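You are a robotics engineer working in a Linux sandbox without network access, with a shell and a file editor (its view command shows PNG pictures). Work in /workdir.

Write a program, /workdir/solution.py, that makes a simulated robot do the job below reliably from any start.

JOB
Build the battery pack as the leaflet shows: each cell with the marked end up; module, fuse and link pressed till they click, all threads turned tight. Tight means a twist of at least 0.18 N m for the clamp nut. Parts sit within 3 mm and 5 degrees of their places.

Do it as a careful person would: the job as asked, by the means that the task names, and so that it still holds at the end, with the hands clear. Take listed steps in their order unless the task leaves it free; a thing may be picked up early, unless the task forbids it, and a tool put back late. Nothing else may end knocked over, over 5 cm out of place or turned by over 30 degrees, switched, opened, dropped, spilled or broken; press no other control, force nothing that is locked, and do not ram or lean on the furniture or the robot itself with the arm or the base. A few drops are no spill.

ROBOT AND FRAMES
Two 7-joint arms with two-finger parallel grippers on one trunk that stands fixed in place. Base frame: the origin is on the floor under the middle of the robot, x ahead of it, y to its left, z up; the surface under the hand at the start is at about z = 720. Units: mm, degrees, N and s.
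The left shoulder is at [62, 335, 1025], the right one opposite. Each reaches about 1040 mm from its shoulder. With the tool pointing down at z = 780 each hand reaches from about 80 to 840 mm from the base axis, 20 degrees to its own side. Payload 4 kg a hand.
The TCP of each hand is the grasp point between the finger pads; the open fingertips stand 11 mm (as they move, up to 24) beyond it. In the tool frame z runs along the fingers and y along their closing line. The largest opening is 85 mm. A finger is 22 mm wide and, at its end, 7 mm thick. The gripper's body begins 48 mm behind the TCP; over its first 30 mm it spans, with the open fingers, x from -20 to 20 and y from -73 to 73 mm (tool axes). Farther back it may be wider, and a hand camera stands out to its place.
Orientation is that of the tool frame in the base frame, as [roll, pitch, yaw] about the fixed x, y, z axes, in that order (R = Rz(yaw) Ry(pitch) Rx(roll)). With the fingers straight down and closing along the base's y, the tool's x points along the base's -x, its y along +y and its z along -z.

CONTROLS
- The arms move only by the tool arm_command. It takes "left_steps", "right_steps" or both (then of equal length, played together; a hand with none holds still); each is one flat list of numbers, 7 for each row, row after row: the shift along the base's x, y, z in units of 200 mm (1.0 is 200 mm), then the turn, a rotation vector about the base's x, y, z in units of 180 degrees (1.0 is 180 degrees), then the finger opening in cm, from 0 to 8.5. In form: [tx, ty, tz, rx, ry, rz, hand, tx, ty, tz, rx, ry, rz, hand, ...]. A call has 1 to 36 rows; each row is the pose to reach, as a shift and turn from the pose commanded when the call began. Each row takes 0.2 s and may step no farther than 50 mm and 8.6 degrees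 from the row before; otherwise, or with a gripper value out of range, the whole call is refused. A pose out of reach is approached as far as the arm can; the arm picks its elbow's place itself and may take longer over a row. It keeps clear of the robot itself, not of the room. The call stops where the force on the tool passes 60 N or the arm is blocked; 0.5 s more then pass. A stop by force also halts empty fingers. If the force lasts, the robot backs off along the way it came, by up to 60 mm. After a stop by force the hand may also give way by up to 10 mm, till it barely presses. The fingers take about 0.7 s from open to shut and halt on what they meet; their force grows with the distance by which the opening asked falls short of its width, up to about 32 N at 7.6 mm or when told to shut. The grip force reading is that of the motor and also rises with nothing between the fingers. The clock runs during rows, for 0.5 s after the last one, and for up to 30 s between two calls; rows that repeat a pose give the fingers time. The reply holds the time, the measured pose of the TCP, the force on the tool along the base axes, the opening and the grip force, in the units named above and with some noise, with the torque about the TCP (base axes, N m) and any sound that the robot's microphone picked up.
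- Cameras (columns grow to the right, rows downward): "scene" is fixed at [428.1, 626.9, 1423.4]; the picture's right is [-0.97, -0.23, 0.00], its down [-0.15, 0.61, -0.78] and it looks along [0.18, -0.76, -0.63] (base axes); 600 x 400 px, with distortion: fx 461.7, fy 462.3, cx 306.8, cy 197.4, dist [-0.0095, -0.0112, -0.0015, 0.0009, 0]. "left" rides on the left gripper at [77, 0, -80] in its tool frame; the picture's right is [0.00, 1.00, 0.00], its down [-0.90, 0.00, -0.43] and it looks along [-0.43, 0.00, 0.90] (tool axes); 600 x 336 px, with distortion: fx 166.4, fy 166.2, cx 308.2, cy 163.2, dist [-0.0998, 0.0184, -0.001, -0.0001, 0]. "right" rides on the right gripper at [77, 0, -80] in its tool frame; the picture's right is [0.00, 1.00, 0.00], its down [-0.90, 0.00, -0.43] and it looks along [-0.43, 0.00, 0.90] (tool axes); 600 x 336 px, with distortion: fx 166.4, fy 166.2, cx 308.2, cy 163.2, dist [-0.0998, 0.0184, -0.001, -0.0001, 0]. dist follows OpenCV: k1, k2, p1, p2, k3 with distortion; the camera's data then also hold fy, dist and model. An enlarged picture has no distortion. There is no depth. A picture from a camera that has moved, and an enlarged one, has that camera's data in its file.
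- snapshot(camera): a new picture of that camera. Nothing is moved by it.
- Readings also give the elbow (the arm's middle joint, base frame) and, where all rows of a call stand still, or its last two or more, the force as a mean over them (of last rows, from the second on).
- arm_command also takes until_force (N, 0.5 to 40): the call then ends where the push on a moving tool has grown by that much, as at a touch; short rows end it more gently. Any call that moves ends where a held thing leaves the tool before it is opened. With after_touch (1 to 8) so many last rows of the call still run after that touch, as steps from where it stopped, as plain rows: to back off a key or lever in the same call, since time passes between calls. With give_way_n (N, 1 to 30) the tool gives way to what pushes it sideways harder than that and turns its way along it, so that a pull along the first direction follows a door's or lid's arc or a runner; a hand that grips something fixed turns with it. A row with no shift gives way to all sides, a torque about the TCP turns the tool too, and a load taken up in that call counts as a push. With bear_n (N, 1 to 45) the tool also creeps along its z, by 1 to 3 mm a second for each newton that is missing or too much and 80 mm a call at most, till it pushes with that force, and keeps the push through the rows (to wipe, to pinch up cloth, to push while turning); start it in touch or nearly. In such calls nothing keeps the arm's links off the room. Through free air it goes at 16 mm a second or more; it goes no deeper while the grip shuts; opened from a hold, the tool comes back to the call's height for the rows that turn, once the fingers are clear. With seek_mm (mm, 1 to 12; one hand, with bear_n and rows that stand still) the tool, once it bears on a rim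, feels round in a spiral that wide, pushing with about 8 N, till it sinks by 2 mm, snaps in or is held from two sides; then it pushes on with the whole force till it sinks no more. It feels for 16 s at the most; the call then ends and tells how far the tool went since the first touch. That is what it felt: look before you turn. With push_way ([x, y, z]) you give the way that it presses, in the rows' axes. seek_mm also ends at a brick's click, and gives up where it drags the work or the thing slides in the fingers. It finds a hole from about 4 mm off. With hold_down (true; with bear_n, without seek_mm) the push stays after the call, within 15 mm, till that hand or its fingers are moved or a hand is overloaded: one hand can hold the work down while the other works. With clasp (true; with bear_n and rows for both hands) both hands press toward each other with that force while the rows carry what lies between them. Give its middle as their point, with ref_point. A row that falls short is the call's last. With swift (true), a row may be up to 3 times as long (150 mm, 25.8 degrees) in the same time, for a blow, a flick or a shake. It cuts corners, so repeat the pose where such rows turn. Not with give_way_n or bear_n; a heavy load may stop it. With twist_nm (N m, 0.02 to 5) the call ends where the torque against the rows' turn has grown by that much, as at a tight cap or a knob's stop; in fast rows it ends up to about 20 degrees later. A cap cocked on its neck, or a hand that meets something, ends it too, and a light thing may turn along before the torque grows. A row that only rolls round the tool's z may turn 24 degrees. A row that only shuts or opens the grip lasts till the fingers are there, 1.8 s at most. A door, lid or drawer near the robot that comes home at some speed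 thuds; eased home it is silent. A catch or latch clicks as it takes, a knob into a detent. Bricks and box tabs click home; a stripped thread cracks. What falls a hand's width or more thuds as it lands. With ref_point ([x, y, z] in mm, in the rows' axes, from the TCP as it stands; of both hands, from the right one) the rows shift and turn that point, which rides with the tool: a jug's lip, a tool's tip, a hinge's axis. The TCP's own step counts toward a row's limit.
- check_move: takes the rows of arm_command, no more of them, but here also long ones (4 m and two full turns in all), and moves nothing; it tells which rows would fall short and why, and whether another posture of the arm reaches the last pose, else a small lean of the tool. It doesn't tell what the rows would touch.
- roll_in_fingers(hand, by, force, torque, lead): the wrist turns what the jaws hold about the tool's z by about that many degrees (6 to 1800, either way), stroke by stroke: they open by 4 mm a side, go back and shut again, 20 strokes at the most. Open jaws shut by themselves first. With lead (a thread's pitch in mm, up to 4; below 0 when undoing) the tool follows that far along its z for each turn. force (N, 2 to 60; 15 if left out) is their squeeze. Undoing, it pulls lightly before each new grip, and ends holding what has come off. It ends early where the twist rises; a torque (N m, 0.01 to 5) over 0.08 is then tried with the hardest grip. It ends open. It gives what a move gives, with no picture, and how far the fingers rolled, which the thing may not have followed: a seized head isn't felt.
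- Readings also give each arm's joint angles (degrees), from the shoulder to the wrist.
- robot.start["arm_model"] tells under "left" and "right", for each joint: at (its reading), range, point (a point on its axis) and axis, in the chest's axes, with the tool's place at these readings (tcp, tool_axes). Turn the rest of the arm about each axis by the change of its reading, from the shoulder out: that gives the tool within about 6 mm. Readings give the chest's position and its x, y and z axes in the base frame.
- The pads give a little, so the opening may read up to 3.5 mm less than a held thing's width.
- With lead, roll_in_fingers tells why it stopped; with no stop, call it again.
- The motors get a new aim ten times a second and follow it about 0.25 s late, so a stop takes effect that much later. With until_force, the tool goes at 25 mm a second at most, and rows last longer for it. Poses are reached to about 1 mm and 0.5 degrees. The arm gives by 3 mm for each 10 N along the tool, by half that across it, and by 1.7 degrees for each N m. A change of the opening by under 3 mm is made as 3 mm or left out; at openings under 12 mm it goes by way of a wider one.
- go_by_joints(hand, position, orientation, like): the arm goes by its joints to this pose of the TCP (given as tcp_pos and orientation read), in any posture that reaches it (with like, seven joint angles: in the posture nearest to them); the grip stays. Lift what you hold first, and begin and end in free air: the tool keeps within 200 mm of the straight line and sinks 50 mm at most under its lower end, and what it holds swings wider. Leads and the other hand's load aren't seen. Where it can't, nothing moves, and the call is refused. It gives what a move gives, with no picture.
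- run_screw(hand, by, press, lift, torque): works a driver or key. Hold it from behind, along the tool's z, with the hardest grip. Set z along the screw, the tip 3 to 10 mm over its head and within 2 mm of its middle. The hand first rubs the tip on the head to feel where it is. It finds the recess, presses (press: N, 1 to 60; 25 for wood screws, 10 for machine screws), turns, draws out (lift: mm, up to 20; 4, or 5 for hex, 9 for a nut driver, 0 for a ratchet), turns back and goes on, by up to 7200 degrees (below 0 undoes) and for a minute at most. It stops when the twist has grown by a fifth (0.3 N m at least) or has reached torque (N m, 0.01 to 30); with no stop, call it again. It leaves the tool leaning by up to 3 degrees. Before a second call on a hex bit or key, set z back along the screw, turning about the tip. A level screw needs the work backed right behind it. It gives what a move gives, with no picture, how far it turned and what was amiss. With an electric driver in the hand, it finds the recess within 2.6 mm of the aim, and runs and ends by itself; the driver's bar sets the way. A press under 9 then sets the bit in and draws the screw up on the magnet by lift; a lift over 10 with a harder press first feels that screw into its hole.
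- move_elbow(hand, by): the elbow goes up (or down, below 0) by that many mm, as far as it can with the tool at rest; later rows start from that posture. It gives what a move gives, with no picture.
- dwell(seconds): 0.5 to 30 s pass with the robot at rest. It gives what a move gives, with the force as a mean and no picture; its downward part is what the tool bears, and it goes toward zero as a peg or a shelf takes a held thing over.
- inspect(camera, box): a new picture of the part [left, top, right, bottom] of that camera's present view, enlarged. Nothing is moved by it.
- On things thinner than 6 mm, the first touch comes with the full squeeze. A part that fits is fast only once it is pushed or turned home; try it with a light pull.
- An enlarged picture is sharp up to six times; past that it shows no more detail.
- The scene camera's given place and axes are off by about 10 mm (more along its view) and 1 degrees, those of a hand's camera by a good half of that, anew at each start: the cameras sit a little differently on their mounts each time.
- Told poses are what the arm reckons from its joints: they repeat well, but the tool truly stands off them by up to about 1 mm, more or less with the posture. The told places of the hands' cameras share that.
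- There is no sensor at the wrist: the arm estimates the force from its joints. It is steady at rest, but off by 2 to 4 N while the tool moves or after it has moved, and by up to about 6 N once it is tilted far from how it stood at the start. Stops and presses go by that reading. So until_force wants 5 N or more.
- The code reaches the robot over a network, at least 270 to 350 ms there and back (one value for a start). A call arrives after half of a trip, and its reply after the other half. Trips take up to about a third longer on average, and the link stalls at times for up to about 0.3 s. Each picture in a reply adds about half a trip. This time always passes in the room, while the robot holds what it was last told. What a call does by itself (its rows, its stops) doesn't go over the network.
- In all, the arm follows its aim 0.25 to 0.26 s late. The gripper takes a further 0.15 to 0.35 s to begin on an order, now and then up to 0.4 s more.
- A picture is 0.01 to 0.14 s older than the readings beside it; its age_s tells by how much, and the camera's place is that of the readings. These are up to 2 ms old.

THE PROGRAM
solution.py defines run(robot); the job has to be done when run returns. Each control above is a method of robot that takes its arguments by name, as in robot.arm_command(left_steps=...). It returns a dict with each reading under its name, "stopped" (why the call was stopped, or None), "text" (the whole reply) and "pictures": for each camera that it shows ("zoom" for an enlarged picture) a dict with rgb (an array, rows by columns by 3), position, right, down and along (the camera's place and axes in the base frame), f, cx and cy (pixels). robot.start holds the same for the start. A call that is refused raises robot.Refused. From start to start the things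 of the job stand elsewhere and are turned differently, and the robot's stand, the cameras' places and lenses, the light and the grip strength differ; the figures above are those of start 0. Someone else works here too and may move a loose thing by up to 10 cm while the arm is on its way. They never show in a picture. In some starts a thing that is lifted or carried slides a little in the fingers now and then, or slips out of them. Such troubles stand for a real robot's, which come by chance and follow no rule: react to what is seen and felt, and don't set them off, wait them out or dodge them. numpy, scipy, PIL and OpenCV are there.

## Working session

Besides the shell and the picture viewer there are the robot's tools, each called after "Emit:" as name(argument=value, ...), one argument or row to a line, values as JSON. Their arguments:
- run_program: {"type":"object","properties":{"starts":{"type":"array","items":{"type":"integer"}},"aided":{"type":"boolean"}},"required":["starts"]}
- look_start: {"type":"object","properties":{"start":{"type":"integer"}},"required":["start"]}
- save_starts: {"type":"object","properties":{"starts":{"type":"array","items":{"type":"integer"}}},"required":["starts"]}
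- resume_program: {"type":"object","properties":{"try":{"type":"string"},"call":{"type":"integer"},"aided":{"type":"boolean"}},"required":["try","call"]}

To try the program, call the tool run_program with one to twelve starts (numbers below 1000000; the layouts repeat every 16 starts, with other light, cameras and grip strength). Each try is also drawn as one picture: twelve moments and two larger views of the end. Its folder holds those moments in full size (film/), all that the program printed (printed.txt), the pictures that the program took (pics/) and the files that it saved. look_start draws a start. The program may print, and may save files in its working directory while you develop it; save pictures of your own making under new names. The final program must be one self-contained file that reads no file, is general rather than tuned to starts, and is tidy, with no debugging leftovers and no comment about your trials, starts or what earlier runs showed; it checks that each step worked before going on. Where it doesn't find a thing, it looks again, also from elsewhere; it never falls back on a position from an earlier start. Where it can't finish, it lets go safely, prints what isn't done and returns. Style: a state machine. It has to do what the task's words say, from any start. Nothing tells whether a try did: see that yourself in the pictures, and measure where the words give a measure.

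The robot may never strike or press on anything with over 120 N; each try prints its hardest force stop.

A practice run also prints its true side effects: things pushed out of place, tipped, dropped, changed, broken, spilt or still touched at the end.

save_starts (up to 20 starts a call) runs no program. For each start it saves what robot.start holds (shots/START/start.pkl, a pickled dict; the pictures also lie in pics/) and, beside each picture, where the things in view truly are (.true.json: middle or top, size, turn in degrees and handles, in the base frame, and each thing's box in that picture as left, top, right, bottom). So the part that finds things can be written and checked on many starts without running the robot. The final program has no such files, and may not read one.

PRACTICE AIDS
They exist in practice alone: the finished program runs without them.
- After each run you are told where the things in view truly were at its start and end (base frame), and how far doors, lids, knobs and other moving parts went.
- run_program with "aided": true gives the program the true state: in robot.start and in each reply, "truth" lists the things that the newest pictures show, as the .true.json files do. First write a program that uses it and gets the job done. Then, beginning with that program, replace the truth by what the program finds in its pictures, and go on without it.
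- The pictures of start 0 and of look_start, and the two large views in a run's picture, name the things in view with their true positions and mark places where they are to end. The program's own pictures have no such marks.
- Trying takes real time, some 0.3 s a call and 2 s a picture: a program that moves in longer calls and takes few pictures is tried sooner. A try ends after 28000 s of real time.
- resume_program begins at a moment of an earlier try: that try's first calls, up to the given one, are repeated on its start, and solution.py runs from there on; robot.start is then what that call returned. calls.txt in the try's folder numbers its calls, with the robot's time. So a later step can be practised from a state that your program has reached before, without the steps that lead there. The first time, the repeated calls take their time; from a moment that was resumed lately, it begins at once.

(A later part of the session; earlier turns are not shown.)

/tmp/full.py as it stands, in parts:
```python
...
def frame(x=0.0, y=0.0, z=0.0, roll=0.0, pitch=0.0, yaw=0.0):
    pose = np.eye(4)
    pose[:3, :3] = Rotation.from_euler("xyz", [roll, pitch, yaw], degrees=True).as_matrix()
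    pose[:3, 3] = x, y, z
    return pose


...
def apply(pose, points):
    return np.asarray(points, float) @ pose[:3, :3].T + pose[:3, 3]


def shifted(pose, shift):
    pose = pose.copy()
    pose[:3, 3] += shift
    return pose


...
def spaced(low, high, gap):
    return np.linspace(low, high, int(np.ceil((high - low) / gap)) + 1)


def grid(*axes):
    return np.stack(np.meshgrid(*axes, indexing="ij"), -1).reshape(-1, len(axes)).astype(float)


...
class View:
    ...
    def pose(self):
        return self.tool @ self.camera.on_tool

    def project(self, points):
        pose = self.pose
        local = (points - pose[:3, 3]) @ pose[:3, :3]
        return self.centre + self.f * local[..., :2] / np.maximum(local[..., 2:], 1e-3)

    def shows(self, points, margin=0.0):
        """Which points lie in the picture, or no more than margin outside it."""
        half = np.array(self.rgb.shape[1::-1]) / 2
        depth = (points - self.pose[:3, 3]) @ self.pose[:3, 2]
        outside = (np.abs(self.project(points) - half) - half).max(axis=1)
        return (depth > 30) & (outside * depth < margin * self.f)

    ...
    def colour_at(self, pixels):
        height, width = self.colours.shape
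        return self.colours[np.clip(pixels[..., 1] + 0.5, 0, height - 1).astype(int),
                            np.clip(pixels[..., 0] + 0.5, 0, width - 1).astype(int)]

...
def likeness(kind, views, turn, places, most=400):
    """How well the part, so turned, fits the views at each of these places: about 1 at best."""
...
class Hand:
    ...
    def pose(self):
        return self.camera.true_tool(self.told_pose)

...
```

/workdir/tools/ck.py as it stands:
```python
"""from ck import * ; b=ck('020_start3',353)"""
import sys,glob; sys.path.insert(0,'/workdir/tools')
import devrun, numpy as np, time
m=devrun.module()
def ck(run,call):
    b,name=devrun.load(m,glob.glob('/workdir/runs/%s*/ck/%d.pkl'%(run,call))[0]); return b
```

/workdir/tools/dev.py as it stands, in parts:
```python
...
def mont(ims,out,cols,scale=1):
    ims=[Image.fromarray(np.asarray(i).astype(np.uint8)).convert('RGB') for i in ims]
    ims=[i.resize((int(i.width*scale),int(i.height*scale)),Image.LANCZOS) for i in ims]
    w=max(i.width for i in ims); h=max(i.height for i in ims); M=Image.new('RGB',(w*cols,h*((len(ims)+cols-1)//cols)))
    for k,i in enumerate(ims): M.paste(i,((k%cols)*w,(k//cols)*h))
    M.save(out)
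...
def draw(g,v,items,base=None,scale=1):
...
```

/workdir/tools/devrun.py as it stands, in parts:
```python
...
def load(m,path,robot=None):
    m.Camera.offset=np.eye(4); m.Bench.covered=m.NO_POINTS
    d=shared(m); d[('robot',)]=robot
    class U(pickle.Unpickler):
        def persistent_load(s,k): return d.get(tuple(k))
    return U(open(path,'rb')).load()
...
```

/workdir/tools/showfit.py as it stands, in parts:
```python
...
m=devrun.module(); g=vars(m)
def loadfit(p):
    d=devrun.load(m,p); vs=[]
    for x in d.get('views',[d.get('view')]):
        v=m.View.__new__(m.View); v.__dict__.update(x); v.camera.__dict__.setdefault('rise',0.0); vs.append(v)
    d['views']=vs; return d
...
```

```bash
cd /workdir; cat tools/devrun.py; cat tools/showfit.py; cat tools/sv.py
```

```text
"""Dev harness: logs calls, views and fits; checkpoints the Builder at each state; resumes."""
import sys,os,pickle,types,time,re,json,traceback
sys.path.insert(0,'/workdir/tools')
from dev import source
import numpy as np
np.set_printoptions(precision=2,suppress=True,linewidth=200)
def module(text=None):
    m=types.ModuleType('cur'); sys.modules['cur']=m; text=text or source(); exec(compile(text,'cur.py','exec'),m.__dict__); return m
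def shared(m):
    d={('kind',k.name):k for k in m.GRIPS}
    d.update({('grip',k.name,i):g for k in m.GRIPS for i,g in enumerate(m.GRIPS[k])}); return d
def dump(m,obj,path,robot=None):
    ids={id(v):k for k,v in shared(m).items()}
    if robot is not None: ids[id(robot)]=('robot',)
    class P(pickle.Pickler):
        def persistent_id(s,o): return ids.get(id(o))
    with open(path,'wb') as f: P(f,4).dump(obj)
def load(m,path,robot=None):
    m.Camera.offset=np.eye(4); m.Bench.covered=m.NO_POINTS
    d=shared(m); d[('robot',)]=robot
    class U(pickle.Unpickler):
        def persistent_load(s,k): return d.get(tuple(k))
    return U(open(path,'rb')).load()
class Proxy:
    def __init__(s,r,log,n=0): s.r,s.log,s.n=r,log,n; s.start=r.start; s.Refused=r.Refused; s.truth=r.start.get('truth'); s.t=0
    def note(s,h,rep): return ''
    def __getattr__(s,name):
        def call(**k):
            s.n+=1
            try: rep=getattr(s.r,name)(**k)
            except s.r.Refused as e: s.log('  #%d %s REFUSED %s'%(s.n,name,e)); raise
            s.t=rep.get('time_s',s.t)
            if rep.get('truth'): s.truth=rep['truth']
            if name in('inspect','check_move'):
                if 'fall short' in rep['text']: s.log('  #%d check: %s'%(s.n,rep['text'][:200].replace('\n',' ')))
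                return rep
            h=k.get('hand') or ('left' if 'left_steps' in k else 'right')
            o={a:b for a,b in k.items() if not a.endswith('steps') and a not in('hand','like','orientation','push_way')}
            if 'bear_n' in o and len(k.get(h+'_steps',[]))==19*7: o={'rock':8}
            extra=[l for l in rep['text'].split('\n') if not re.match(r'(time_s|left_|right_|chest)',l) and l.strip() and 'joints allow' not in l]
            s.log('  #%d t%.0f %s %s%s p%s w%.1f F%s %s %s'%(s.n,s.t,h[0],'' if name=='arm_command' else name,o or '',np.array(rep[h+'_tcp_pos']),rep[h+'_width'],np.array(rep[h+'_force']).round().astype(int),s.note(h,rep),' | '.join(extra)[:400]))
            if name=='roll_in_fingers' or 'heard' in rep['text'] or 'leaves' in rep['text'] or 'left the' in rep['text']:
                s.n+=1; T=s.r.snapshot(camera='scene').get('truth') or []
                s.log('    tq',rep[h+'_wrist_torque'],[(t['name'].split()[-1],[int(c) for c in t['centre']],t['tilt'] if t['name']!='pack cradle' else t['yaw']) for t in T if (t['name']!='pack cell' and t['centre'][2]>738) or (t['name']=='pack cell' and t['tilt'] not in (0,180,1,179))])
            rep.pop('pictures',None); return rep
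        return call
def run(robot):
    text=source(); open('cur.py','w').write(text); m=module(text); F=open('log.txt','w')
    def log(*a): print(*a,file=F,flush=True)
    opt=json.load(open('/workdir/tools/opt.json')); os.makedirs('ck',exist_ok=True); os.makedirs('fits',exist_ok=True)
    px=Proxy(robot,log,opt.get('call',0))
    if opt.get('resume'):
        b,name=load(m,'/workdir/runs/%s/ck/%d.pkl'%(opt['resume'],opt['call']),px)
        name=opt.get('as',name)
        for old,new in zip(b.world.seats,m.leaflet()):
            if not(old.filled and old.kind is m.NUT): old.pose=new.pose
            old.rim,old.side,old.mouth=new.rim,new.side,new.mouth; old.__dict__.setdefault('fast',False); old.__dict__.setdefault('run_down',0.0)
        st=px.start; px.start=pickle.load(open('/workdir/shots/3/start.pkl','rb')); fresh=m.Builder(px); px.start=st
        for h_ in b.hands:
            if 'label_height' in h_.__dict__:
                h_.camera.rise=732-h_.__dict__.pop('label_height'); h_.aim[2,3]+=h_.camera.rise; h_.calibrated=True
        for o_,n_ in [(b,fresh),(b.world,fresh.world)]+list(zip(b.hands,fresh.hands)):
            for k_,v_ in n_.__dict__.items(): o_.__dict__.setdefault(k_,v_)
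        w_=b.world.bench; w_.wood=w_.wood[m.cKDTree(b.world.cradle.points[:,:2]).query(w_.wood[:,:2])[0]>4]
    else: b,name=m.Builder(px),'unfold'
    m.LOG,m.PX=log,px
    def truth(*names):
        px.n+=1; T=robot.snapshot(camera='scene').get('truth') or []
        log('    TRUTH',[(t['name'].split()[-1],t['centre'],t['yaw'],t['tilt']) for t in T if t['name'].split()[-1] in names])
    m.TRUTH=truth
    if opt.get('patch'): exec(open('/workdir/tools/'+opt['patch']).read(),m.__dict__)
    def note(h,rep):
        hand=b.hands[h=='right']; pose=hand.camera.true_tool(m.frame(*rep[h+'_tcp_pos'],*rep[h+'_orientation'])); mv=b.move
        f=sys._getframe(); out=''; st=None
        while f:
            if f.f_code.co_name=='follow' and 'part' in f.f_locals: out+='e%s'%np.array2string(m.step_between(f.f_locals['part'][-1],pose)[:3],precision=1)
            if f.f_code.co_name in('insert','work_in','press','press_home','release') and 'hand' in f.f_locals: st=f
            f=f.f_back
        if st and st.f_code.co_name=='press_home' and 'hold' in st.f_locals: out+=' over %.1f'%(pose[2,3]-st.f_locals['hold'].tool[2,3])
        elif st and mv.seat and hand is b.hand and b.held is not None:
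            d=m.step_between(mv.within,m.inv(b.world.cradle.pose)@pose@b.held)
            if d[2]<40: out+=' S%s%.1fdeg,y%.1f'%(np.array2string(d[:3],precision=1),np.linalg.norm(d[3:5]),d[5])
        return out
    px.note=note
    def wrapfit(fn):
        f=getattr(m,fn)
        def g(kind,views,guess,play,*a,**k):
            r=f(kind,views,guess,play,*a,**k)
            if len(views)<=3 and not(fn=='fit_outline' and sys._getframe(1).f_code.co_name=='fit_part'):
                g.n+=1; tag='%d_%s%d'%(px.n,fn[4],g.n); who=sys._getframe(1).f_code.co_name
                ax=a[0] if a and fn=='fit_outline' else np.eye(3); st=m.step_between(guess,r[0]); st=np.r_[st[:3]@ax,st[3:]@ax]
                c=m.apply(r[0],(kind.corners.min(0)+kind.corners.max(0))/2); tr=[t for t in px.truth or [] if t['name'].endswith(kind.name.split()[-1])]
                t=min(tr,key=lambda t:np.linalg.norm(t['centre']-c)) if tr else None
                log('  fit',tag,who,kind.name,'step',st,np.array(r[1:]),'err %s tilt %.1f/%s'%(c-t['centre'],m.angle(r[0][:3,2],m.UP),t['tilt']) if t else '')
                for v in views: v.__dict__.pop('colours',None) if False else None
                dump(m,dict(kind=kind,views=[{k_:x for k_,x in v.__dict__.items() if k_!='colours'} for v in views],guess=guess,play=play,a=a,k=k,r=r,truth=t,who=who),'fits/%s.pkl'%tag)
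            return r
        g.n=0; setattr(m,fn,g)
    wrapfit('fit_outline'); wrapfit('fit_part')
    sl=m.sight_label
    def sight(view,near):
        r=sl(view,near); log('  label',None if r is None else (len(r[1]),m.step_between(near,r[0])[[0,1,2,5]]))
        if r is None or len(r[1])<7: dump(m,dict(view={k_:x for k_,x in view.__dict__.items() if k_!='colours'},near=near),'fits/%d_label.pkl'%px.n)
        return r
    m.sight_label=sight
    def desc(h): return '%s%+d/%d:%.1f'%(h.hand.name[0],h.grip.lean,(m.swing_and_twist(h.tool)[1]+180)%360-180,h.cost)
    def hook(state):
        nm=state.__name__; mv=b.move
        log('%s #%d t%.0f'%(nm.upper(),px.n,px.t),*(['%s>%s'%(mv.part.kind.name,mv.seat.name if mv.seat else mv.place.pose[:2,3]),mv.part.pose[:3,3],desc(mv.pick),desc(mv.place)] if nm in('fetch','draw_cradle') else []))
        if nm in('choose','insert','hand_over','carry','peel','recover','tighten','press','press_home','screw_on') and not os.path.exists('ck/%d.pkl'%px.n): dump(m,(b,nm),'ck/%d.pkl'%px.n,px)
        if b.setbacks>opt.get('setbacks',6) or px.t>opt.get('until',3900): return False
        if nm=='choose' and sum(s.filled for s in b.world.seats)>=opt.get('stop',99): return False
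        return True
    def pr(*a):
        log('PRINT',*a); print(*a); e=sys.exc_info()[1]
        if isinstance(e,(ValueError,IndexError)): log(traceback.format_exc()); b.setbacks=99
        if e: log('  truth',[(t['name'].split()[-1],[int(c) for c in t['centre']],t['tilt']) for t in px.truth or []])
    m.print=pr
    states=[n for n in vars(m.Builder) if n in m.STATES] if hasattr(m,'STATES') else opt['states']
    for n in states:
        def mk(f):
            def w(self):
                if sys._getframe(1).f_code.co_name=='run' and not hook(f): return None
                return f(self)
            w.__name__=f.__name__; return w
        setattr(m.Builder,n,mk(getattr(m.Builder,n)))
    if name!='unfold':
        uf=m.Builder.unfold
        def first(self): m.Builder.unfold=uf; return getattr(self,name)
        m.Builder.unfold=first
    try: b.run()
    except Exception: log(traceback.format_exc()); print(traceback.format_exc()[-600:])
    log('END t%.0f'%px.t,[s.name for s in b.world.seats if not s.filled])
"""showfit.py RUN tag [tag...] : draws guess (white) and result (magenta) on the views"""
import sys; sys.path.insert(0,'/workdir/tools')
import devrun,dev,numpy as np,glob
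m=devrun.module(); g=vars(m)
def loadfit(p):
    d=devrun.load(m,p); vs=[]
    for x in d.get('views',[d.get('view')]):
        v=m.View.__new__(m.View); v.__dict__.update(x); v.camera.__dict__.setdefault('rise',0.0); vs.append(v)
    d['views']=vs; return d
if __name__=='__main__':
    ims=[]
    for tag in sys.argv[2:]:
        if tag.startswith('-'): continue
        d=loadfit(glob.glob(f'/workdir/runs/{sys.argv[1]}*/fits/{tag}*.pkl')[0])
        for v in d['views']:
            if 'kind' in d: ims.append(dev.draw(g,v,[(d['kind'],d['guess'],(255,255,255)),(d['kind'],d['r'][0],(255,0,255))]))
            else: ims.append(dev.draw(g,v,[(m.CRADLE,d['near'],(255,255,255))]))
            if '-r' in sys.argv: ims.append(v.rgb)
            if '-c' in sys.argv: ims.append(dev.PAL[v.colours])
    dev.mont(ims,'/tmp/fit.png',3 if '-r' in sys.argv and '-c' in sys.argv else 2)
"""survey(RUN, nth) -> (builder after it, views); reconstructs the wide views of a survey from pics"""
import re,json,os
from ck import *
from PIL import Image
def survey(run,nth=-1):
    d=glob.glob('/workdir/runs/%s*'%run)[0]; L=open(d+'/log.txt').read().split('\n')
    marks=[(l.split()[0],int(re.search(r'#(\d+)',l)[1])) for l in L if re.match(r'[A-Z_]+ #',l)]
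    spans=[(a[1],b[1]) for a,b in zip(marks,marks[1:]) if a[0]=='SURVEY' and b[0]=='CHOOSE']; lo,hi=spans[nth]
    hand={int(x[1]):x[2] for x in (re.match(r'  #(\d+) t\d+ ([lr])',l) for l in L) if x}
    calls=[int(l.split()[0]) for l in open(d+'/calls.txt') if l.split()[-1]=='inspect']
    pics=sorted(glob.glob(d+'/pics/*_zoom.json'),key=lambda f:int(os.path.basename(f).split('_')[0]))
    b=devrun.load(m,d+'/ck/%d.pkl'%hi)[0]; views=[]
    for c,f in zip(calls,pics):
        if lo<c<=hi:
            p=json.load(open(f))
            if p['f']>230: continue
            p['rgb']=np.array(Image.open(f[:-4]+'png').convert('RGB')); h=hand[max(k for k in hand if k<c)]
            views.append(m.View(p,b.hands[h=='r'].camera,85))
    return b,views
def crops(views,point,size=55,out='/tmp/fit.png',parts=(),most=12):
    import cv2
    T=[]
    for v in sorted(views,key=lambda v:np.linalg.norm(v.pose[:3,3]-point)):
        if v.shows(np.array([point],float))[0] and len(T)<most:
            c=v.project(np.array(point,float)); s=size*v.f/((point-v.pose[:3,3])@v.pose[:3,2]); k=110/s
            im=cv2.warpAffine(v.rgb,np.array([[k,0,110-k*c[0]],[0,k,110-k*c[1]]]),(220,220),flags=cv2.INTER_CUBIC)
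            for p in parts:
                for so in p.kind.solids[:3]:
                    cv2.polylines(im,[cv2.convexHull(((v.project(m.apply(p.pose,so.corners))-c)*k+110).astype(np.int32))],True,(255,0,255),1)
            T.append(im)
    T+=[np.zeros((220,220,3),np.uint8)]*(-len(T)%6)
    return np.vstack([np.hstack(T[i:i+6]) for i in range(0,len(T),6)])
def top(centre,half,clouds,polys=(),px=440):
    """top view (x up, y left): clouds=[(points,colour or None for height)], polys=[points]"""
    import cv2
    im=np.full((px,px,3),255,np.uint8); k=px/2/half
    f=lambda p:np.c_[px/2-k*(p[:,1]-centre[1]),px/2-k*(p[:,0]-centre[0])].astype(np.int32)
    for pts,col in clouds:
        pts=pts[np.abs(pts[:,:2]-centre[:2]).max(1)<half]; pts=pts[np.argsort(pts[:,2])]
        for q,z in zip(f(pts),pts[:,2]): cv2.circle(im,tuple(map(int,q)),2,col or tuple(map(int,cv2.applyColorMap(np.uint8([[np.clip((z-720)*5,0,255)]]),cv2.COLORMAP_JET)[0,0,::-1])),-1)
    for p in polys: cv2.polylines(im,[cv2.convexHull(f(p))],True,(0,0,0),1)
    return im
```

```bash
cd /workdir; cat > /tmp/t1.py <<'E'
import sys,glob,re
from showfit import *
np.set_printoptions(precision=2,suppress=True,linewidth=220)
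S=m.spaced(-96,96,12)
for f in sorted(glob.glob('/workdir/runs/04[18]_*/fits/*_o*.pkl')):
    try: d=devrun.load(m,f)
    except Exception as e: continue
    if not d['kind'].long or d['who'] not in('check_hold','stands_at'): continue
    if d['who']=='check_hold' and d['play'][0]!=0.5: continue
    d=loadfit(f); p=d['r'][0]
    sc=m.likeness(d['kind'],d['views'],m.shifted(p,-p[:3,3]),p[:3,3]+S[:,None]*p[:3,1])
    k=np.argmax(sc); print(f[14:26],f.split('/')[-1][:-4],d['who'][:6],d['kind'].name[:5],'share %.2f at0 %.2f best %+d gain %.3f'%(d['r'][1],sc[8],S[k],sc[k]-sc[8]))
E
tools/py /tmp/t1.py | awk '$NF>0.004 || /472/' | head -50
```

```text
041_start432 318_o21 check_ clamp share 0.85 at0 0.74 best -60 gain 0.135
041_start432 328_o22 stands clamp share 0.93 at0 0.92 best -72 gain 0.020
041_start433 323_o21 check_ conta share 0.35 at0 0.48 best -72 gain 0.005
041_start433 338_o24 check_ clamp share 0.74 at0 0.80 best -48 gain 0.043
041_start434 312_o23 check_ clamp share 0.67 at0 0.74 best -72 gain 0.101
041_start434 322_o24 stands clamp share 0.68 at0 0.74 best -48 gain 0.115
041_start438 312_o21 check_ clamp share 0.60 at0 0.79 best -96 gain 0.049
041_start438 322_o22 stands clamp share 0.86 at0 0.85 best -24 gain 0.005
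041_start439 315_o23 check_ clamp share 0.80 at0 0.35 best +96 gain 0.450
041_start439 327_o24 stands clamp share 0.95 at0 0.77 best -72 gain 0.179
041_start443 312_o21 check_ clamp share 0.71 at0 0.77 best -24 gain 0.033
041_start444 316_o24 check_ clamp share 0.88 at0 0.56 best +96 gain 0.224
041_start444 328_o25 stands clamp share 0.83 at0 0.89 best -48 gain 0.081
041_start445 449_o25 check_ clamp share 0.93 at0 0.35 best +12 gain 0.484
041_start445 465_o26 check_ clamp share 0.93 at0 0.62 best +12 gain 0.209
041_start445 477_o27 stands clamp share 0.95 at0 0.84 best -24 gain 0.092
041_start447 340_o22 check_ clamp share 0.79 at0 0.46 best +96 gain 0.276
041_start447 356_o23 check_ clamp share 0.06 at0 -0.02 best +36 gain 0.843
041_start447 368_o25 check_ clamp share 0.77 at0 0.36 best +48 gain 0.457
041_start447 380_o26 stands clamp share 0.86 at0 0.80 best -72 gain 0.149
048_start464 406_o21 check_ clamp share 0.48 at0 0.58 best +24 gain 0.141
048_start464 433_o25 check_ conta share 0.87 at0 0.72 best +12 gain 0.014
048_start465 338_o24 check_ clamp share 0.97 at0 0.74 best -72 gain 0.225
048_start465 350_o25 stands clamp share 0.94 at0 0.94 best -48 gain 0.036
048_start466 312_o21 check_ clamp share 0.65 at0 0.71 best -96 gain 0.009
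048_start468 427_o26 check_ clamp share 0.66 at0 0.79 best -48 gain 0.113
048_start468 437_o29 stands clamp share 0.76 at0 0.81 best +24 gain 0.022
048_start469 507_o24 check_ clamp share 0.73 at0 0.77 best -96 gain 0.013
048_start472 320_o23 check_ clamp share 0.94 at0 0.64 best -72 gain 0.320
048_start472 330_o24 stands clamp share 0.70 at0 0.62 best -72 gain 0.307
048_start472 348_o25 check_ conta share 0.94 at0 0.81 best +0 gain 0.000
048_start472 358_o26 stands conta share 0.94 at0 0.82 best +0 gain 0.000
048_start477 324_o23 check_ clamp share 0.48 at0 0.71 best +96 gain 0.012
048_start477 336_o26 stands clamp share 0.76 at0 0.76 best -48 gain 0.058
048_start478 409_o22 check_ clamp share 0.56 at0 0.65 best -48 gain 0.119
048_start478 419_o25 stands clamp share 0.77 at0 0.83 best -24 gain 0.030
048_start479 439_o29 stands clamp share 0.83 at0 0.84 best +24 gain 0.037
```

```bash
cd /workdir; grep -n "" runs/048_start465/log.txt | sed -n '/FETCH.*guard module/,/PRINT/p' | cut -c1-200 | head -50
```

```text
530:FETCH #535 t1472 guard module>guard module [ 586.95 -383.45  728.3 ] r-15/86:0.0 r-15/-177:0.2
531:  #537 t1479 l  p[ 401.8  518.9 1019.3] w33.7 F[0 1 0] e[ 0.  -0.5 -0.1] 
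532:  #539 t1484 r  p[ 582.1 -380.   816.6] w32.8 F[ 1  2 -2] e[0.3 0.  0.5] 
533:  fit 540_p22 confirm guard module step [ 0.11  0.51  0.01  0.   -0.    0.19] [0.83 0.75] err [ 0.06  1.07 -0.29] tilt 0.0/0
534:  #541 t1486 r  p[ 581.9 -379.8  801.2] w32.8 F[ 1  1 -1] e[-0.  -0.2  0. ] 
535:  #542 t1489 r {'until_force': 8} p[ 582.1 -379.6  756. ] w32.8 F[ 1  0 -1] e[ 0.2 -0.  -0.2] 
536:  #543 t1491 r  p[ 582.  -379.5  756.2] w0.0 F[ 1  0 -1] e[0.1 0.  0. ] 
537:  #544 t1493 r  p[ 582.1 -379.5  756.2] w32.8 F[ 1  0 -1] e[0.2 0.1 0. ] 
538:PRINT Setback in fetch: the fingers shut to 0 mm, not to 24 mm
582:FETCH #626 t1632 guard module>guard module [ 602.85 -299.87  728.5 ] r+30/-143:0.1 r+30/2:0.4
583:  #628 t1638 r  p[ 589.  -301.8  814.2] w33.7 F[ 1  0 -1] e[ 0.2  0.1 -0.1] 
584:  fit 629_p24 confirm guard module step [ 0.56  0.04 -0.    0.   -0.    0.1 ] [0.84 0.95] err [ 0.23  1.03 -0.18] tilt 35.0/35
585:  #630 t1640 r  p[ 589.8 -301.6  798.5] w33.7 F[0 1 0] e[ 0.4  0.3 -0.8] 
586:  #631 t1643 r {'until_force': 8} p[ 589.4 -302.3  754.4] w33.7 F[ 1 -1 -1] e[ 0.  -0.4  0.1] 
587:  #632 t1644 r  p[ 589.4 -302.3  754.9] w24.0 F[ 1 -1 -1] e[ 0.  -0.4  0.6] 
588:  #633 t1646 r  p[ 589.4 -302.   814.8] w24.0 F[ 1  0 -2] e[ 0.  -0.1  0.5] 
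589:INSERT #633 t1646
590:  #635 t1653 r  p[632.2  15.  869. ] w24.0 F[1 1 0] e[-0.3 -0.   0.1] 
591:  label (16, array([ 0.25, -0.22, -0.12,  0.07]))
592:  fit 637_o39 check_hold guard module step [ 0.94 -0.01  0.85  0.   -0.01  0.  ] [0.93] err [-4.63  0.73  1.87] tilt 0.1/3
593:  #639 t1656 r  p[633.4  14.6 870.3] w24.0 F[ 0  2 -1] e[ 0.4 -0.2  0.2] 
594:  #640 t1658 r  p[632.7  14.7 826.1] w24.0 F[1 1 1] e[-0.3 -0.1  0. ] 
595:  #641 t1661 r {'until_force': 8} p[633.1  14.5 780.8] w24.0 F[ 1  0 -1] e[ 0.1 -0.3  0. ] S[ 0.  -0.2  9.7]0.1deg,y-0.1 
596:  #642 t1663 r {'until_force': 8} p[633.   14.5 779.9] w24.0 F[ 1  0 -1] e[-0.  -0.3 10.8] S[-0.1 -0.2  8.8]0.1deg,y-0.1 stopped in row 5 (right hand): the force on the tool changed by as much as 
597:WORK_IN #642 t1663
598:  #643 t1668 r {'rock': 8} p[634.3  15.4 780.1] w24.0 F[-1  0  8] e[1.3 0.6 0.2] S[1.4 0.5 9. ]0.2deg,y0.1 
599:  #644 t1684 r {'bear_n': 9, 'seek_mm': 2.5} p[635.2  26.6 777.8] w24.0 F[1 0 4] e[ 2.2 11.8  2.7] S[ 3.3 11.6  6.8]0.5deg,y-1.8 the right tool went since the first touch: [0.8, 11.1, -2.2]
600:  #645 t1689 r {'rock': 8} p[635.5  26.8 777.7] w24.0 F[ 1 -1  8] e[0.3 0.2 2.6] S[1.3 2.5 6.7]0.6deg,y-0.9 
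601:  #646 t1690 r  p[634.5  26.2 777.7] w24.0 F[3 2 2] e[-1.  -0.6 -0. ] S[0.4 1.9 6.7]0.8deg,y-1.7 
602:PRESS #646 t1690
603:  #647 t1694 r {'bear_n': 12} p[634.2  25.9 777.6] w24.0 F[ 3  1 12] e[-1.8 -1.  -0.2] S[0.1 1.7 6.6]0.9deg,y-1.7 
604:  #648 t1697 r {'bear_n': 17} p[634.3  25.8 777.6] w24.0 F[ 3  0 18] e[1.6 1.2 9.6] S[0.  1.7 6.6]0.7deg,y-1.7 
605:  #649 t1700 r {'bear_n': 22} p[633.9  25.9 777.4] w24.0 F[ 4  0 22] e[ 2.9  2.2 14. ] S[-0.4  1.6  6.4]0.4deg,y-1.6 
606:  #650 t1704 r {'bear_n': 27} p[633.   25.9 776.5] w24.0 F[ 2  1 28] e[ 3.1  3.  16.4] S[-1.4  1.7  5.5]0.2deg,y-1.6 
607:  #651 t1707 r {'bear_n': 32} p[632.3  25.9 775.5] w24.0 F[ 3  2 34] e[ 4.3  4.2 20.6] S[-1.9  1.8  4.5]0.7deg,y-1.5 
608:  #652 t1709 r  p[631.   25.2 775.1] w24.0 F[2 2 3] e[-1.3 -0.7 -0.4] S[-2.9  1.2  4.2]1.1deg,y-2.1 
609:  fit 653_o40 check_hold guard module step [-2.58  0.04 -1.49 -0.    0.03  0.  ] [0.9] err [-2.85  0.68 -0.3 ] tilt 1.0/10
610:RELEASE #653 t1709
611:  #654 t1712 r  p[630.7  24.8 775.1] w29.9 F[1 1 0] e[-1.6 -1.1 -0.4] 
612:  #655 t1714 r  p[630.3  23.8 832.6] w29.9 F[ 1 -1 -1] e[-2.  -2.1 -2.9] 
613:  fit 656_o41 stands_at guard module step [0. 0. 0. 0. 0. 0.] [0.] err [28.08  1.24 18.57] tilt 1.1/172
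614:CHECK_SEAT #656 t1714
615:  #658 t1720 r  p[ 399.2 -520.2 1018.6] w29.9 F[ 1  0 -2] e[-0.6  0.4 -0.7] 
616:  #660 t1725 l  p[631.5  34.  867.9] w85.2 F[-1  0 -1] e[ 0.  -0.   0.2] 
617:  #663 t1732 l  p[569.8  67.8 867. ] w85.2 F[1 2 0] e[ 0.2 -0.1  0. ] 
618:  fit 664_o42 stands_at guard module step [0. 0. 0. 0. 0. 0.] [0.] err [29.65  0.12 13.79] tilt 0.0/172
619:  fit 664_o43 check_seat guard module step [0. 0. 0. 0. 0. 0.] [0.] err [29.65  0.12 13.79] tilt 0.0/172
620:PRINT Setback in check_seat: the guard module is not in its seat
664:FETCH #747 t1866 guard module>guard module [608.02  32.08 732.54] l+15/-177:0.2 l+15/2:0.2
665:  #749 t1873 l  p[604.7  39.6 820.5] w33.2 F[0 0 0] e[-0.3  0.1 -0.2] 
```

```bash
cd /workdir; cat > /tmp/t2.py <<'E'
from showfit import *
ims=[]
for r,t in (('041_start439','315_o23'),('048_start465','338_o24'),('048_start472','320_o23'),('048_start472','330_o24')):
    d=loadfit(f'/workdir/runs/{r}/fits/{t}.pkl'); v=d['views'][0]
    ims+= [dev.draw(g,v,[(d['kind'],d['r'][0],(255,0,255))]),dev.PAL[v.colours]]
dev.mont(ims,'/tmp/fit.png',2)
E
tools/py /tmp/t2.py;  grep -n "" runs/048_start472/log.txt | sed -n '/FETCH.*clamp>clamp/,/RELEASE/p' | cut -c1-180 | head -14
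```

```text
299:FETCH #309 t614 clamp>clamp [634.22 -49.75 732.62] r+30/90:0.0 r+30/85:0.5
300:  #311 t622 r  p[633.8 -55.2 807.9] w35.6 F[ 1 -1 -1] e[-0.1  0.5 -0.5] 
301:  fit 312_p10 confirm clamp step [ 0.23 -1.36  0.01 -0.   -0.   -0.06] [0.92 0.96] err [-0.55 -1.11  0.28] tilt 0.0/0
302:  #313 t623 r  p[634.6 -57.5 793.9] w35.6 F[ 1 -3 -1] e[ 0.5 -0.5  0.5] 
303:  #314 t626 r {'until_force': 8} p[633.9 -57.3 748.6] w35.6 F[ 0 -2  0] e[-0.2 -0.3  0.2] 
304:  #315 t628 r  p[634.  -57.4 748.7] w26.6 F[ 0 -1  0] e[-0.1 -0.4  0.3] 
305:  #316 t630 r  p[633.5 -56.3 808.7] w26.6 F[ 0 -2 -1] e[-0.6  0.7  0.3] 
306:INSERT #316 t630
307:  #318 t633 r  p[667.8 -75.  860.5] w26.6 F[1 0 0] e[ 0.1 -0.  -0.2] 
308:  label (10, array([ 0.39, -0.3 , -0.19, -0.16]))
309:  fit 320_o23 check_hold clamp step [ 0.01 -0.09  0.   -0.01  0.02 -0.03] [0.94] err [ 3.02 45.08 -0.03] tilt 0.1/1
310:  #322 t637 r  p[747.9 -75.3 860.7] w26.6 F[-1 -1 -1] e[-0.  0.  0.] 
311:  #323 t638 r  p[747.8 -75.3 860.7] w26.6 F[-1 -1 -1] e[-0.1  0.   0. ] 
312:  #324 t640 r {'until_force': 8} p[748.  -75.2 831.4] w26.6 F[ 1 -1  1] e[ 0.1  0.1 -0.4] S[ 0.1  0.1 15.4]0.2deg,y0.0 
```

View /tmp/fit.png

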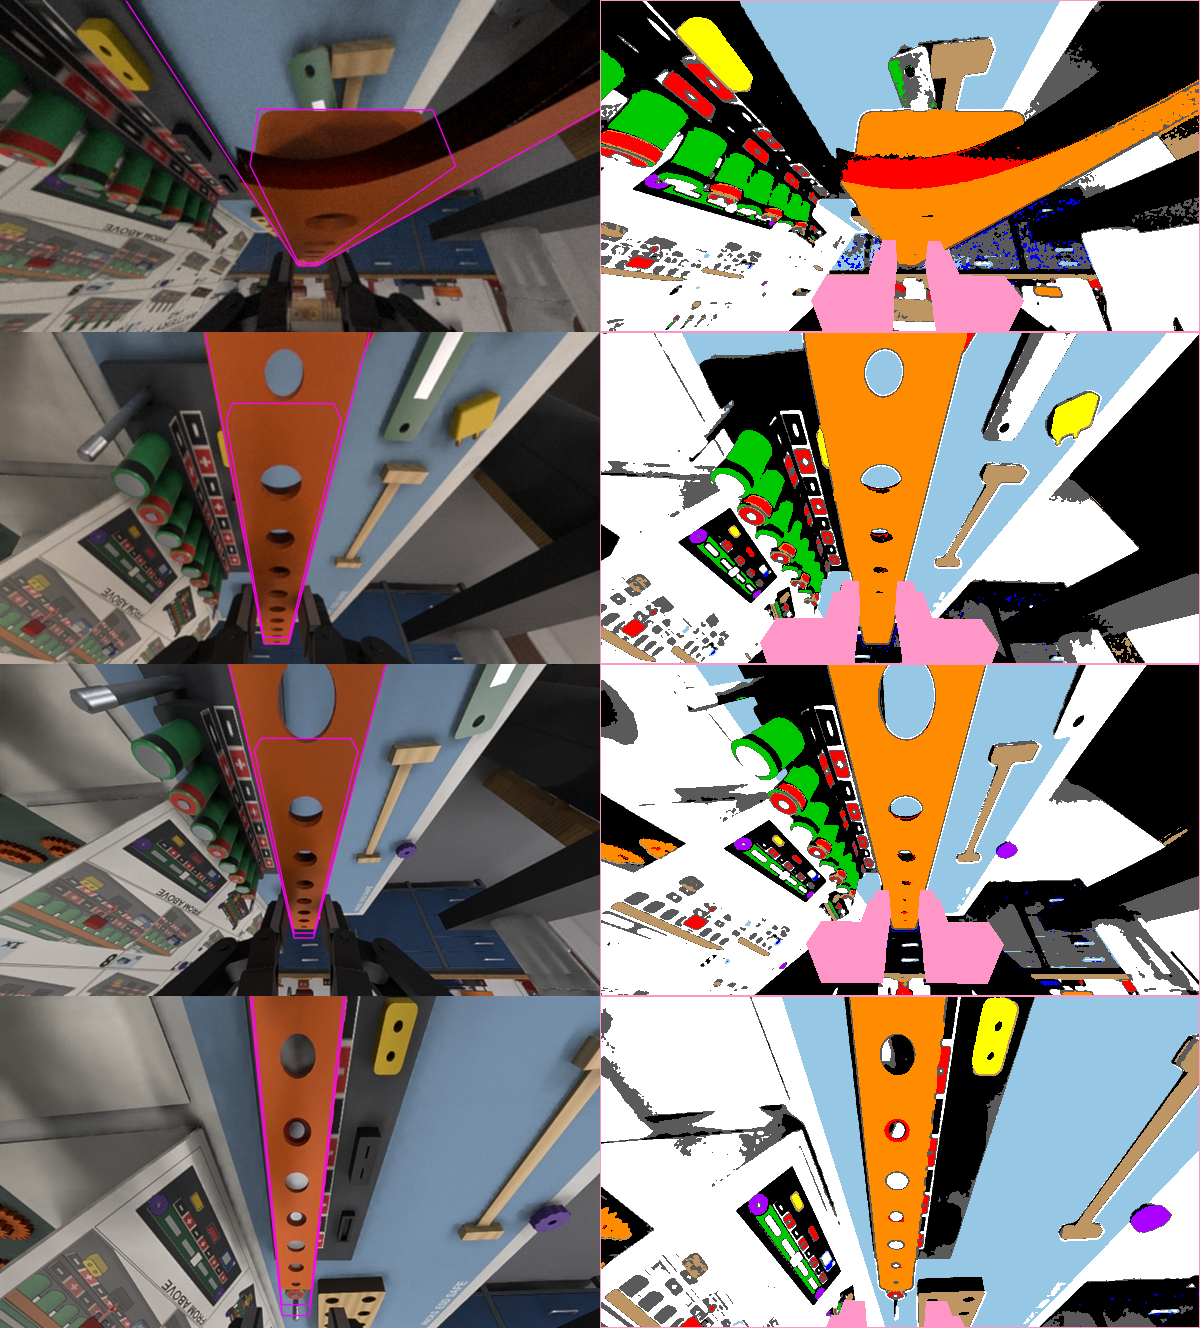

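```bash
cd /workdir; cat > /tmp/t1.py <<'E'
import sys,glob,re
from showfit import *
np.set_printoptions(precision=2,suppress=True,linewidth=220)
Y=m.spaced(-200,200,4); out={}
for f in sorted(glob.glob('/workdir/runs/04[18]_*/fits/*_o*.pkl')):
    try: d=devrun.load(m,f)
    except Exception as e: continue
    if d['kind'] is not m.CLAMP or d['who'] not in('check_hold','stands_at'): continue
    if d['who']=='check_hold' and d['play'][0]!=0.5: continue
    d=loadfit(f); p=d['r'][0]; v=d['views'][0]
    if np.dot(p[:3,1],v.pose[:3,2])<0: p=p@m.frame(yaw=180)
    pts=m.apply(p,m.grid([-8,0,8],Y,[0])); c=np.where(v.shows(pts),v.colour_at(v.project(pts)),255).reshape(3,-1)
    o=(c==m.COLOUR_CODE['orange']).any(0); h=(c==255).all(0)
    s=''.join('#' if a else '?' if b else '.' for a,b in zip(o,h))
    print(f[23:26],d['who'][:2],s[55:79]+'|'+s[79:])
E
tools/py /tmp/t1.py | sort -k2,2 -s | paste - - 
```

```text
432 ch ######################..|..............????????	433 ch ########################|....??????????????????
434 ch ########################|#....?????????????????	436 ch ########################|#....?????????????????
438 ch ########################|#...??????????????????	439 ch ###################.....|......................
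440 ch ########################|....??????????????????	443 ch ###############.........|....??????????????????
444 ch ####################....|......................	445 ch ........................|......................
445 ch ........................|......................	447 ch ###################.....|......................
447 ch #.......................|......................	447 ch ######..................|......................
464 ch ######################..|.....?????????????????	465 ch #######################.|......................
466 ch ########################|.....?????????????????	467 ch ################........|....??????????????????
468 ch ########################|##...?????????????????	469 ch ########################|.....?????????????????
470 ch ########################|.....?????????????????	471 ch ########################|#....?????????????????
472 ch ###########.............|......................	477 ch ########################|.....?????????????????
478 ch ########################|....??????????????????	479 ch ########################|#....?????????????????
432 st ########################|........??????????????	433 st ########################|....??????????????????
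434 st ########################|.....?????????????????	436 st ########################|.....?????????????????
438 st ########################|....??????????????????	439 st #######################.|......................
440 st ########################|....??????????????????	443 st ########################|....??????????????????
444 st ########################|......................	445 st ########################|##....................
447 st ########################|......................	464 st ########################|....??????????????????
465 st ########################|##.....???????????????	466 st ########################|.....?????????????????
467 st ########################|#...??????????????????	468 st ########################|.....?????????????????
469 st ########################|....??????????????????	470 st ########################|......????????????????
471 st ########################|.....?????????????????	472 st ############............|........??????????????
477 st ########################|.....?????????????????	478 st ########################|.....?????????????????
479 st ########################|.....?????????????????	
```

```bash
cd /workdir; for r in runs/0{38,41,48}_*; do echo "$r: $(grep -h 'PRINT Setback' $r/log.txt | sed 's/PRINT Setback in //; s/the //g' | cut -c1-60 | head -5 | tr '\n' ';')"; done | cut -c6-330; grep -l "slipped out\|left the tool\|leaves" runs/0{27,38,41,48}_*/log.txt | wc -l; ls runs/048_start464
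```

```text
038_start403: insert: guard module does not find its way in;insert: guard module does not find its way in;insert: guard module does not find its way in;
038_start404: insert: left nut does not find its way in;insert: guard module does not find its way in;insert: guard module does not find its way in;insert: guard module does not find its way in;insert: guard module does not find its way in;
038_start405: insert: cell 1 (plus up) stopped 4.1 mm over its seat;insert: cell 1 (plus up) stopped 12.1 mm over its seat;insert: cell 1 (plus up) stopped 7.7 mm over its seat;fetch: right arm was held up: stopped in row 6 (right hand):;insert: left nut does not find its way in;
038_start406: examine: contact strip is not where it was;fetch: fingers shut to 0 mm, not to 15 mm;insert: contact strip stopped 5.7 mm over its seat;release: fuse is not in its seat;choose: no way was found to hold fuse;
038_start407: insert: guard module does not find its way in;insert: guard module does not find its way in;insert: guard module does not find its way in;insert: guard module met something over its seat;insert: guard module met something over its seat;
038_start409: insert: guard module does not find its way in;insert: guard module does not find its way in;insert: guard module does not find its way in;insert: guard module does not find its way in;insert: guard module does not find its way in;
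038_start412: insert: cell 7 (plus up) does not find its way in;insert: left nut does not find its way in;insert: left nut does not find its way in;insert: cradle is not where it was;set_down: left arm was held up: stopped in row 4 (left hand);
038_start413: insert: cradle is not where it was;insert: cradle is not where it was;insert: cradle is not where it was;insert: cradle is not where it was;insert: cradle is not where it was;
038_start414: insert: cell 1 (plus up) stopped 11.6 mm over its seat;insert: cell 1 (plus up) stopped 13.6 mm over its seat;insert: cell 1 (plus up) stopped 10.8 mm over its seat;fetch: nut is not where it was;insert: guard module does not find its way in;
038_start415: insert: cell 5 (plus up) stopped 2.9 mm over its seat;insert: cell 5 (plus up) stopped 2.8 mm over its seat;insert: cell 6 (minus up) met something over its seat;insert: cell 6 (minus up) met something over its seat;insert: cell 6 (minus up) met something over its seat;
041_start432: fetch: fingers shut to 0 mm, not to 24 mm;
041_start433: tighten: right nut does not get tight;
041_start434: check_seat: left nut is not in its seat;check_seat: left nut is not in its seat;choose: no way was found to hold nut;choose: no way was found to hold nut;choose: no way was found to hold nut;
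041_start436: tighten: right nut does not get tight;
041_start437: fetch: left arm was held up: stopped in row 6 (left hand): h;choose: no way was found to hold cell;choose: no way was found to hold cell;choose: no way was found to hold cell;choose: no way was found to hold cell;
041_start438: insert: contact strip met something over its seat;
041_start439: work_in: left nut stopped 4.3 mm over its seat;work_in: guard module stopped 5.6 mm over its seat;
041_start440: fetch: right arm was held up: stopped in row 5 (right hand):;insert: right arm was held up: stopped in row 1 (right hand);
041_start443: check_seat: left nut is not in its seat;check_seat: left nut is not in its seat;check_seat: left nut is not in its seat;check_seat: left nut is not in its seat;check_seat: left nut is not in its seat;
041_start444: work_in: guard module stopped 6.7 mm over its seat;work_in: guard module stopped 6.0 mm over its seat;work_in: guard module stopped 5.5 mm over its seat;work_in: guard module stopped 5.4 mm over its seat;work_in: guard module stopped 5.5 mm over its seat;
041_start445: insert: cell 1 (plus up) met something over its seat;insert: cell 1 (plus up) met something over its seat;insert: cell 1 (plus up) met something over its seat;work_in: clamp stopped 4.2 mm over its seat;choose: no way was found to hold contact strip;
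041_start447: work_in: clamp stopped 7.4 mm over its seat;insert: clamp met something over its seat;tighten: right nut does not get tight;
048_start464: fetch: right arm was held up: stopped in row 5 (right hand):;
048_start465: fetch: fingers shut to 0 mm, not to 24 mm;check_seat: guard module is not in its seat;fetch: fingers shut to 0 mm, not to 24 mm;fetch: fingers shut to 30 mm, not to 24 mm;fetch: fingers shut to 0 mm, not to 24 mm;
048_start466: 
048_start467: fetch: fingers shut to 0 mm, not to 25 mm;
048_start468: fetch: fingers met something beside clamp;
048_start469: fetch: right arm was held up: stopped in row 6 (right hand):;fetch: left arm was held up: stopped in row 5 (left hand): h;fetch: fuse is not where it was;choose: no way was found to bring fuse to its seat;fetch: fingers shut to 0 mm, not to 29 mm;
048_start470: fetch: fingers shut to 0 mm, not to 24 mm;
048_start471: 
048_start472: check_seat: left nut is not in its seat;choose: no way was found to bring left nut to its seat;drag: fingertips did not come down where they should;choose: no way was found to bring left nut to its seat;drag: fingertips did not come down where they should;
048_start477: 
048_start478: fetch: left arm was held up: stopped in row 5 (left hand): h;
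048_start479: set_down: contact strip came down on something;work_in: guard module stopped 8.3 mm over its seat;
7
calls.txt
ck
cur.py
film
film.png
fits
log.txt
pics
printed.txt
solution.py
```

```bash
cd /workdir; for r in runs/0{27,38,41,48}_*; do awk -v r=${r:5} '/^FETCH/{n++; f=$4" "$5} /^[A-Z_]+ #/{st=$1} /has left|left the|slipped|leaves/ && !/^PRINT/ && /stopped/{print r,"pick",n,f,st, substr($0,index($0,"stopped"),110)}' $r/log.txt; done; grep -h "was held up" runs/048_*/log.txt | head -2; grep -h -i "side eff" -r runs/048_start464/printed.txt
```

```text
027_start325 pick 3 cell>cell 5 FETCH stopped in row 5 (right hand): the held thing left the tool; the commanded pose is now the measured one
027_start325 pick 8 cell>cell 6 HAND_OVER stopped in row 16 (left hand): the held thing left the tool; the commanded pose is now the measured one
038_start405 pick 7 cell>cell 4 FETCH stopped in row 6 (right hand): the held thing left the tool; the commanded pose is now the measured one
041_start437 pick 8 cell>cell 8 FETCH stopped in row 6 (left hand): the held thing left the tool; the commanded pose is now the measured one
041_start440 pick 1 cell>cell 1 FETCH stopped in row 5 (right hand): the held thing left the tool; the commanded pose is now the measured one
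041_start440 pick 10 clamp>clamp [636.07 INSERT stopped in row 1 (right hand): the held thing left the tool; the commanded pose is now the measured one
048_start464 pick 5 cell>cell 2 FETCH stopped in row 5 (right hand): the held thing left the tool; the commanded pose is now the measured one
048_start469 pick 5 cell>cell 2 FETCH stopped in row 6 (right hand): the held thing left the tool; the commanded pose is now the measured one
048_start469 pick 9 cell>cell 8 FETCH stopped in row 5 (left hand): the held thing left the tool; the commanded pose is now the measured one
048_start469 pick 21 fuse>[588.77 218.2 FETCH stopped in row 1 (left hand): the held thing left the tool; the commanded pose is now the measured one
048_start478 pick 7 cell>cell 6 FETCH stopped in row 5 (left hand): the held thing left the tool; the commanded pose is now the measured one
PRINT Setback in fetch: the right arm was held up: stopped in row 5 (right hand): the held thing left the tool; the commanded pose is now the measured one
PRINT Setback in fetch: the right arm was held up: stopped in row 6 (right hand): the held thing left the tool; the commanded pose is now the measured one
```

```bash
cd /workdir; cat > /tmp/t3.py <<'E'
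import glob,re,numpy as np,collections
R=collections.defaultdict(list)
for f in glob.glob('/workdir/runs/048_*/log.txt'):
    L=open(f).read().split('\n'); part=None; prev=None; first=False
    for l in L:
        if l.startswith('FETCH'): part=l.split()[3].split('>')[0]
        if l.startswith('WORK_IN'): first=True
        x=re.match(r'  #\d+ t\d+ ([lr]) (.*?)p\[(.*?)\] w\S+ F\[(.*?)\]',l)
        if x:
            p=np.array(x[3].split(),float); F=np.array(x[4].split(),float)
            if 'rock' in x[2] and first:
                sh=np.array([62,335 if x[1]=='l' else -335]); r=(p[:2]-sh)/np.linalg.norm(p[:2]-sh); d=p-prev
                R[part].append((d[:2]@r,np.cross(r,d[:2]),d[2],F[:2]@r)); first=False
            prev=p
for k,v in R.items():
    v=np.array(v); print(k,len(v),'radial',np.percentile(v[:,0],[10,50,90]).round(1),'tang',np.percentile(v[:,1],[10,50,90]).round(1),'dz',np.percentile(v[:,2],[10,50,90]).round(1),'Fr',np.percentile(v[:,3],[10,50,90]).round(1))
E
python3 /tmp/t3.py 2>/dev/null; python3 tools/hs.py 048 'seek_mm' | head -30 | cut -c1-200
```

```text
cell 53 radial [0.1 0.7 1.3] tang [-0.3  0.1  0.8] dz [-22.8  -0.4   0. ] Fr [-5.1 -1.6  1.7]
nut 6 radial [0.2 0.4 0.8] tang [-0.2 -0.1  0.4] dz [-0.   0.   0.1] Fr [-1.7 -0.2  1.2]
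guard 12 radial [-0.2  0.5  1.6] tang [-0.3 -0.1  0. ] dz [-1.2 -0.3  0.1] Fr [-6.4 -1.5 -0.4]
fuse 10 radial [-0.4  0.1  1.1] tang [-0.2  0.1  0.6] dz [-6.3 -2.  -0.1] Fr [-5.9 -2.1  0.2]
link 6 radial [0.8 1.4 1.8] tang [-0.6  0.1  0.8] dz [-3.9 -0.1  0.1] Fr [-4.1  0.2  2.4]
clamp 3 radial [-0.3  0.7  1.1] tang [-0.3  0.1  0.4] dz [-5.4 -0.1  0.1] Fr [-2.1 -1.3  1.8]
contact 3 radial [0.6 0.9 1.2] tang [0.  0.2 0.3] dz [-0.2 -0.1  0.1] Fr [-0.  0.  0.]
```

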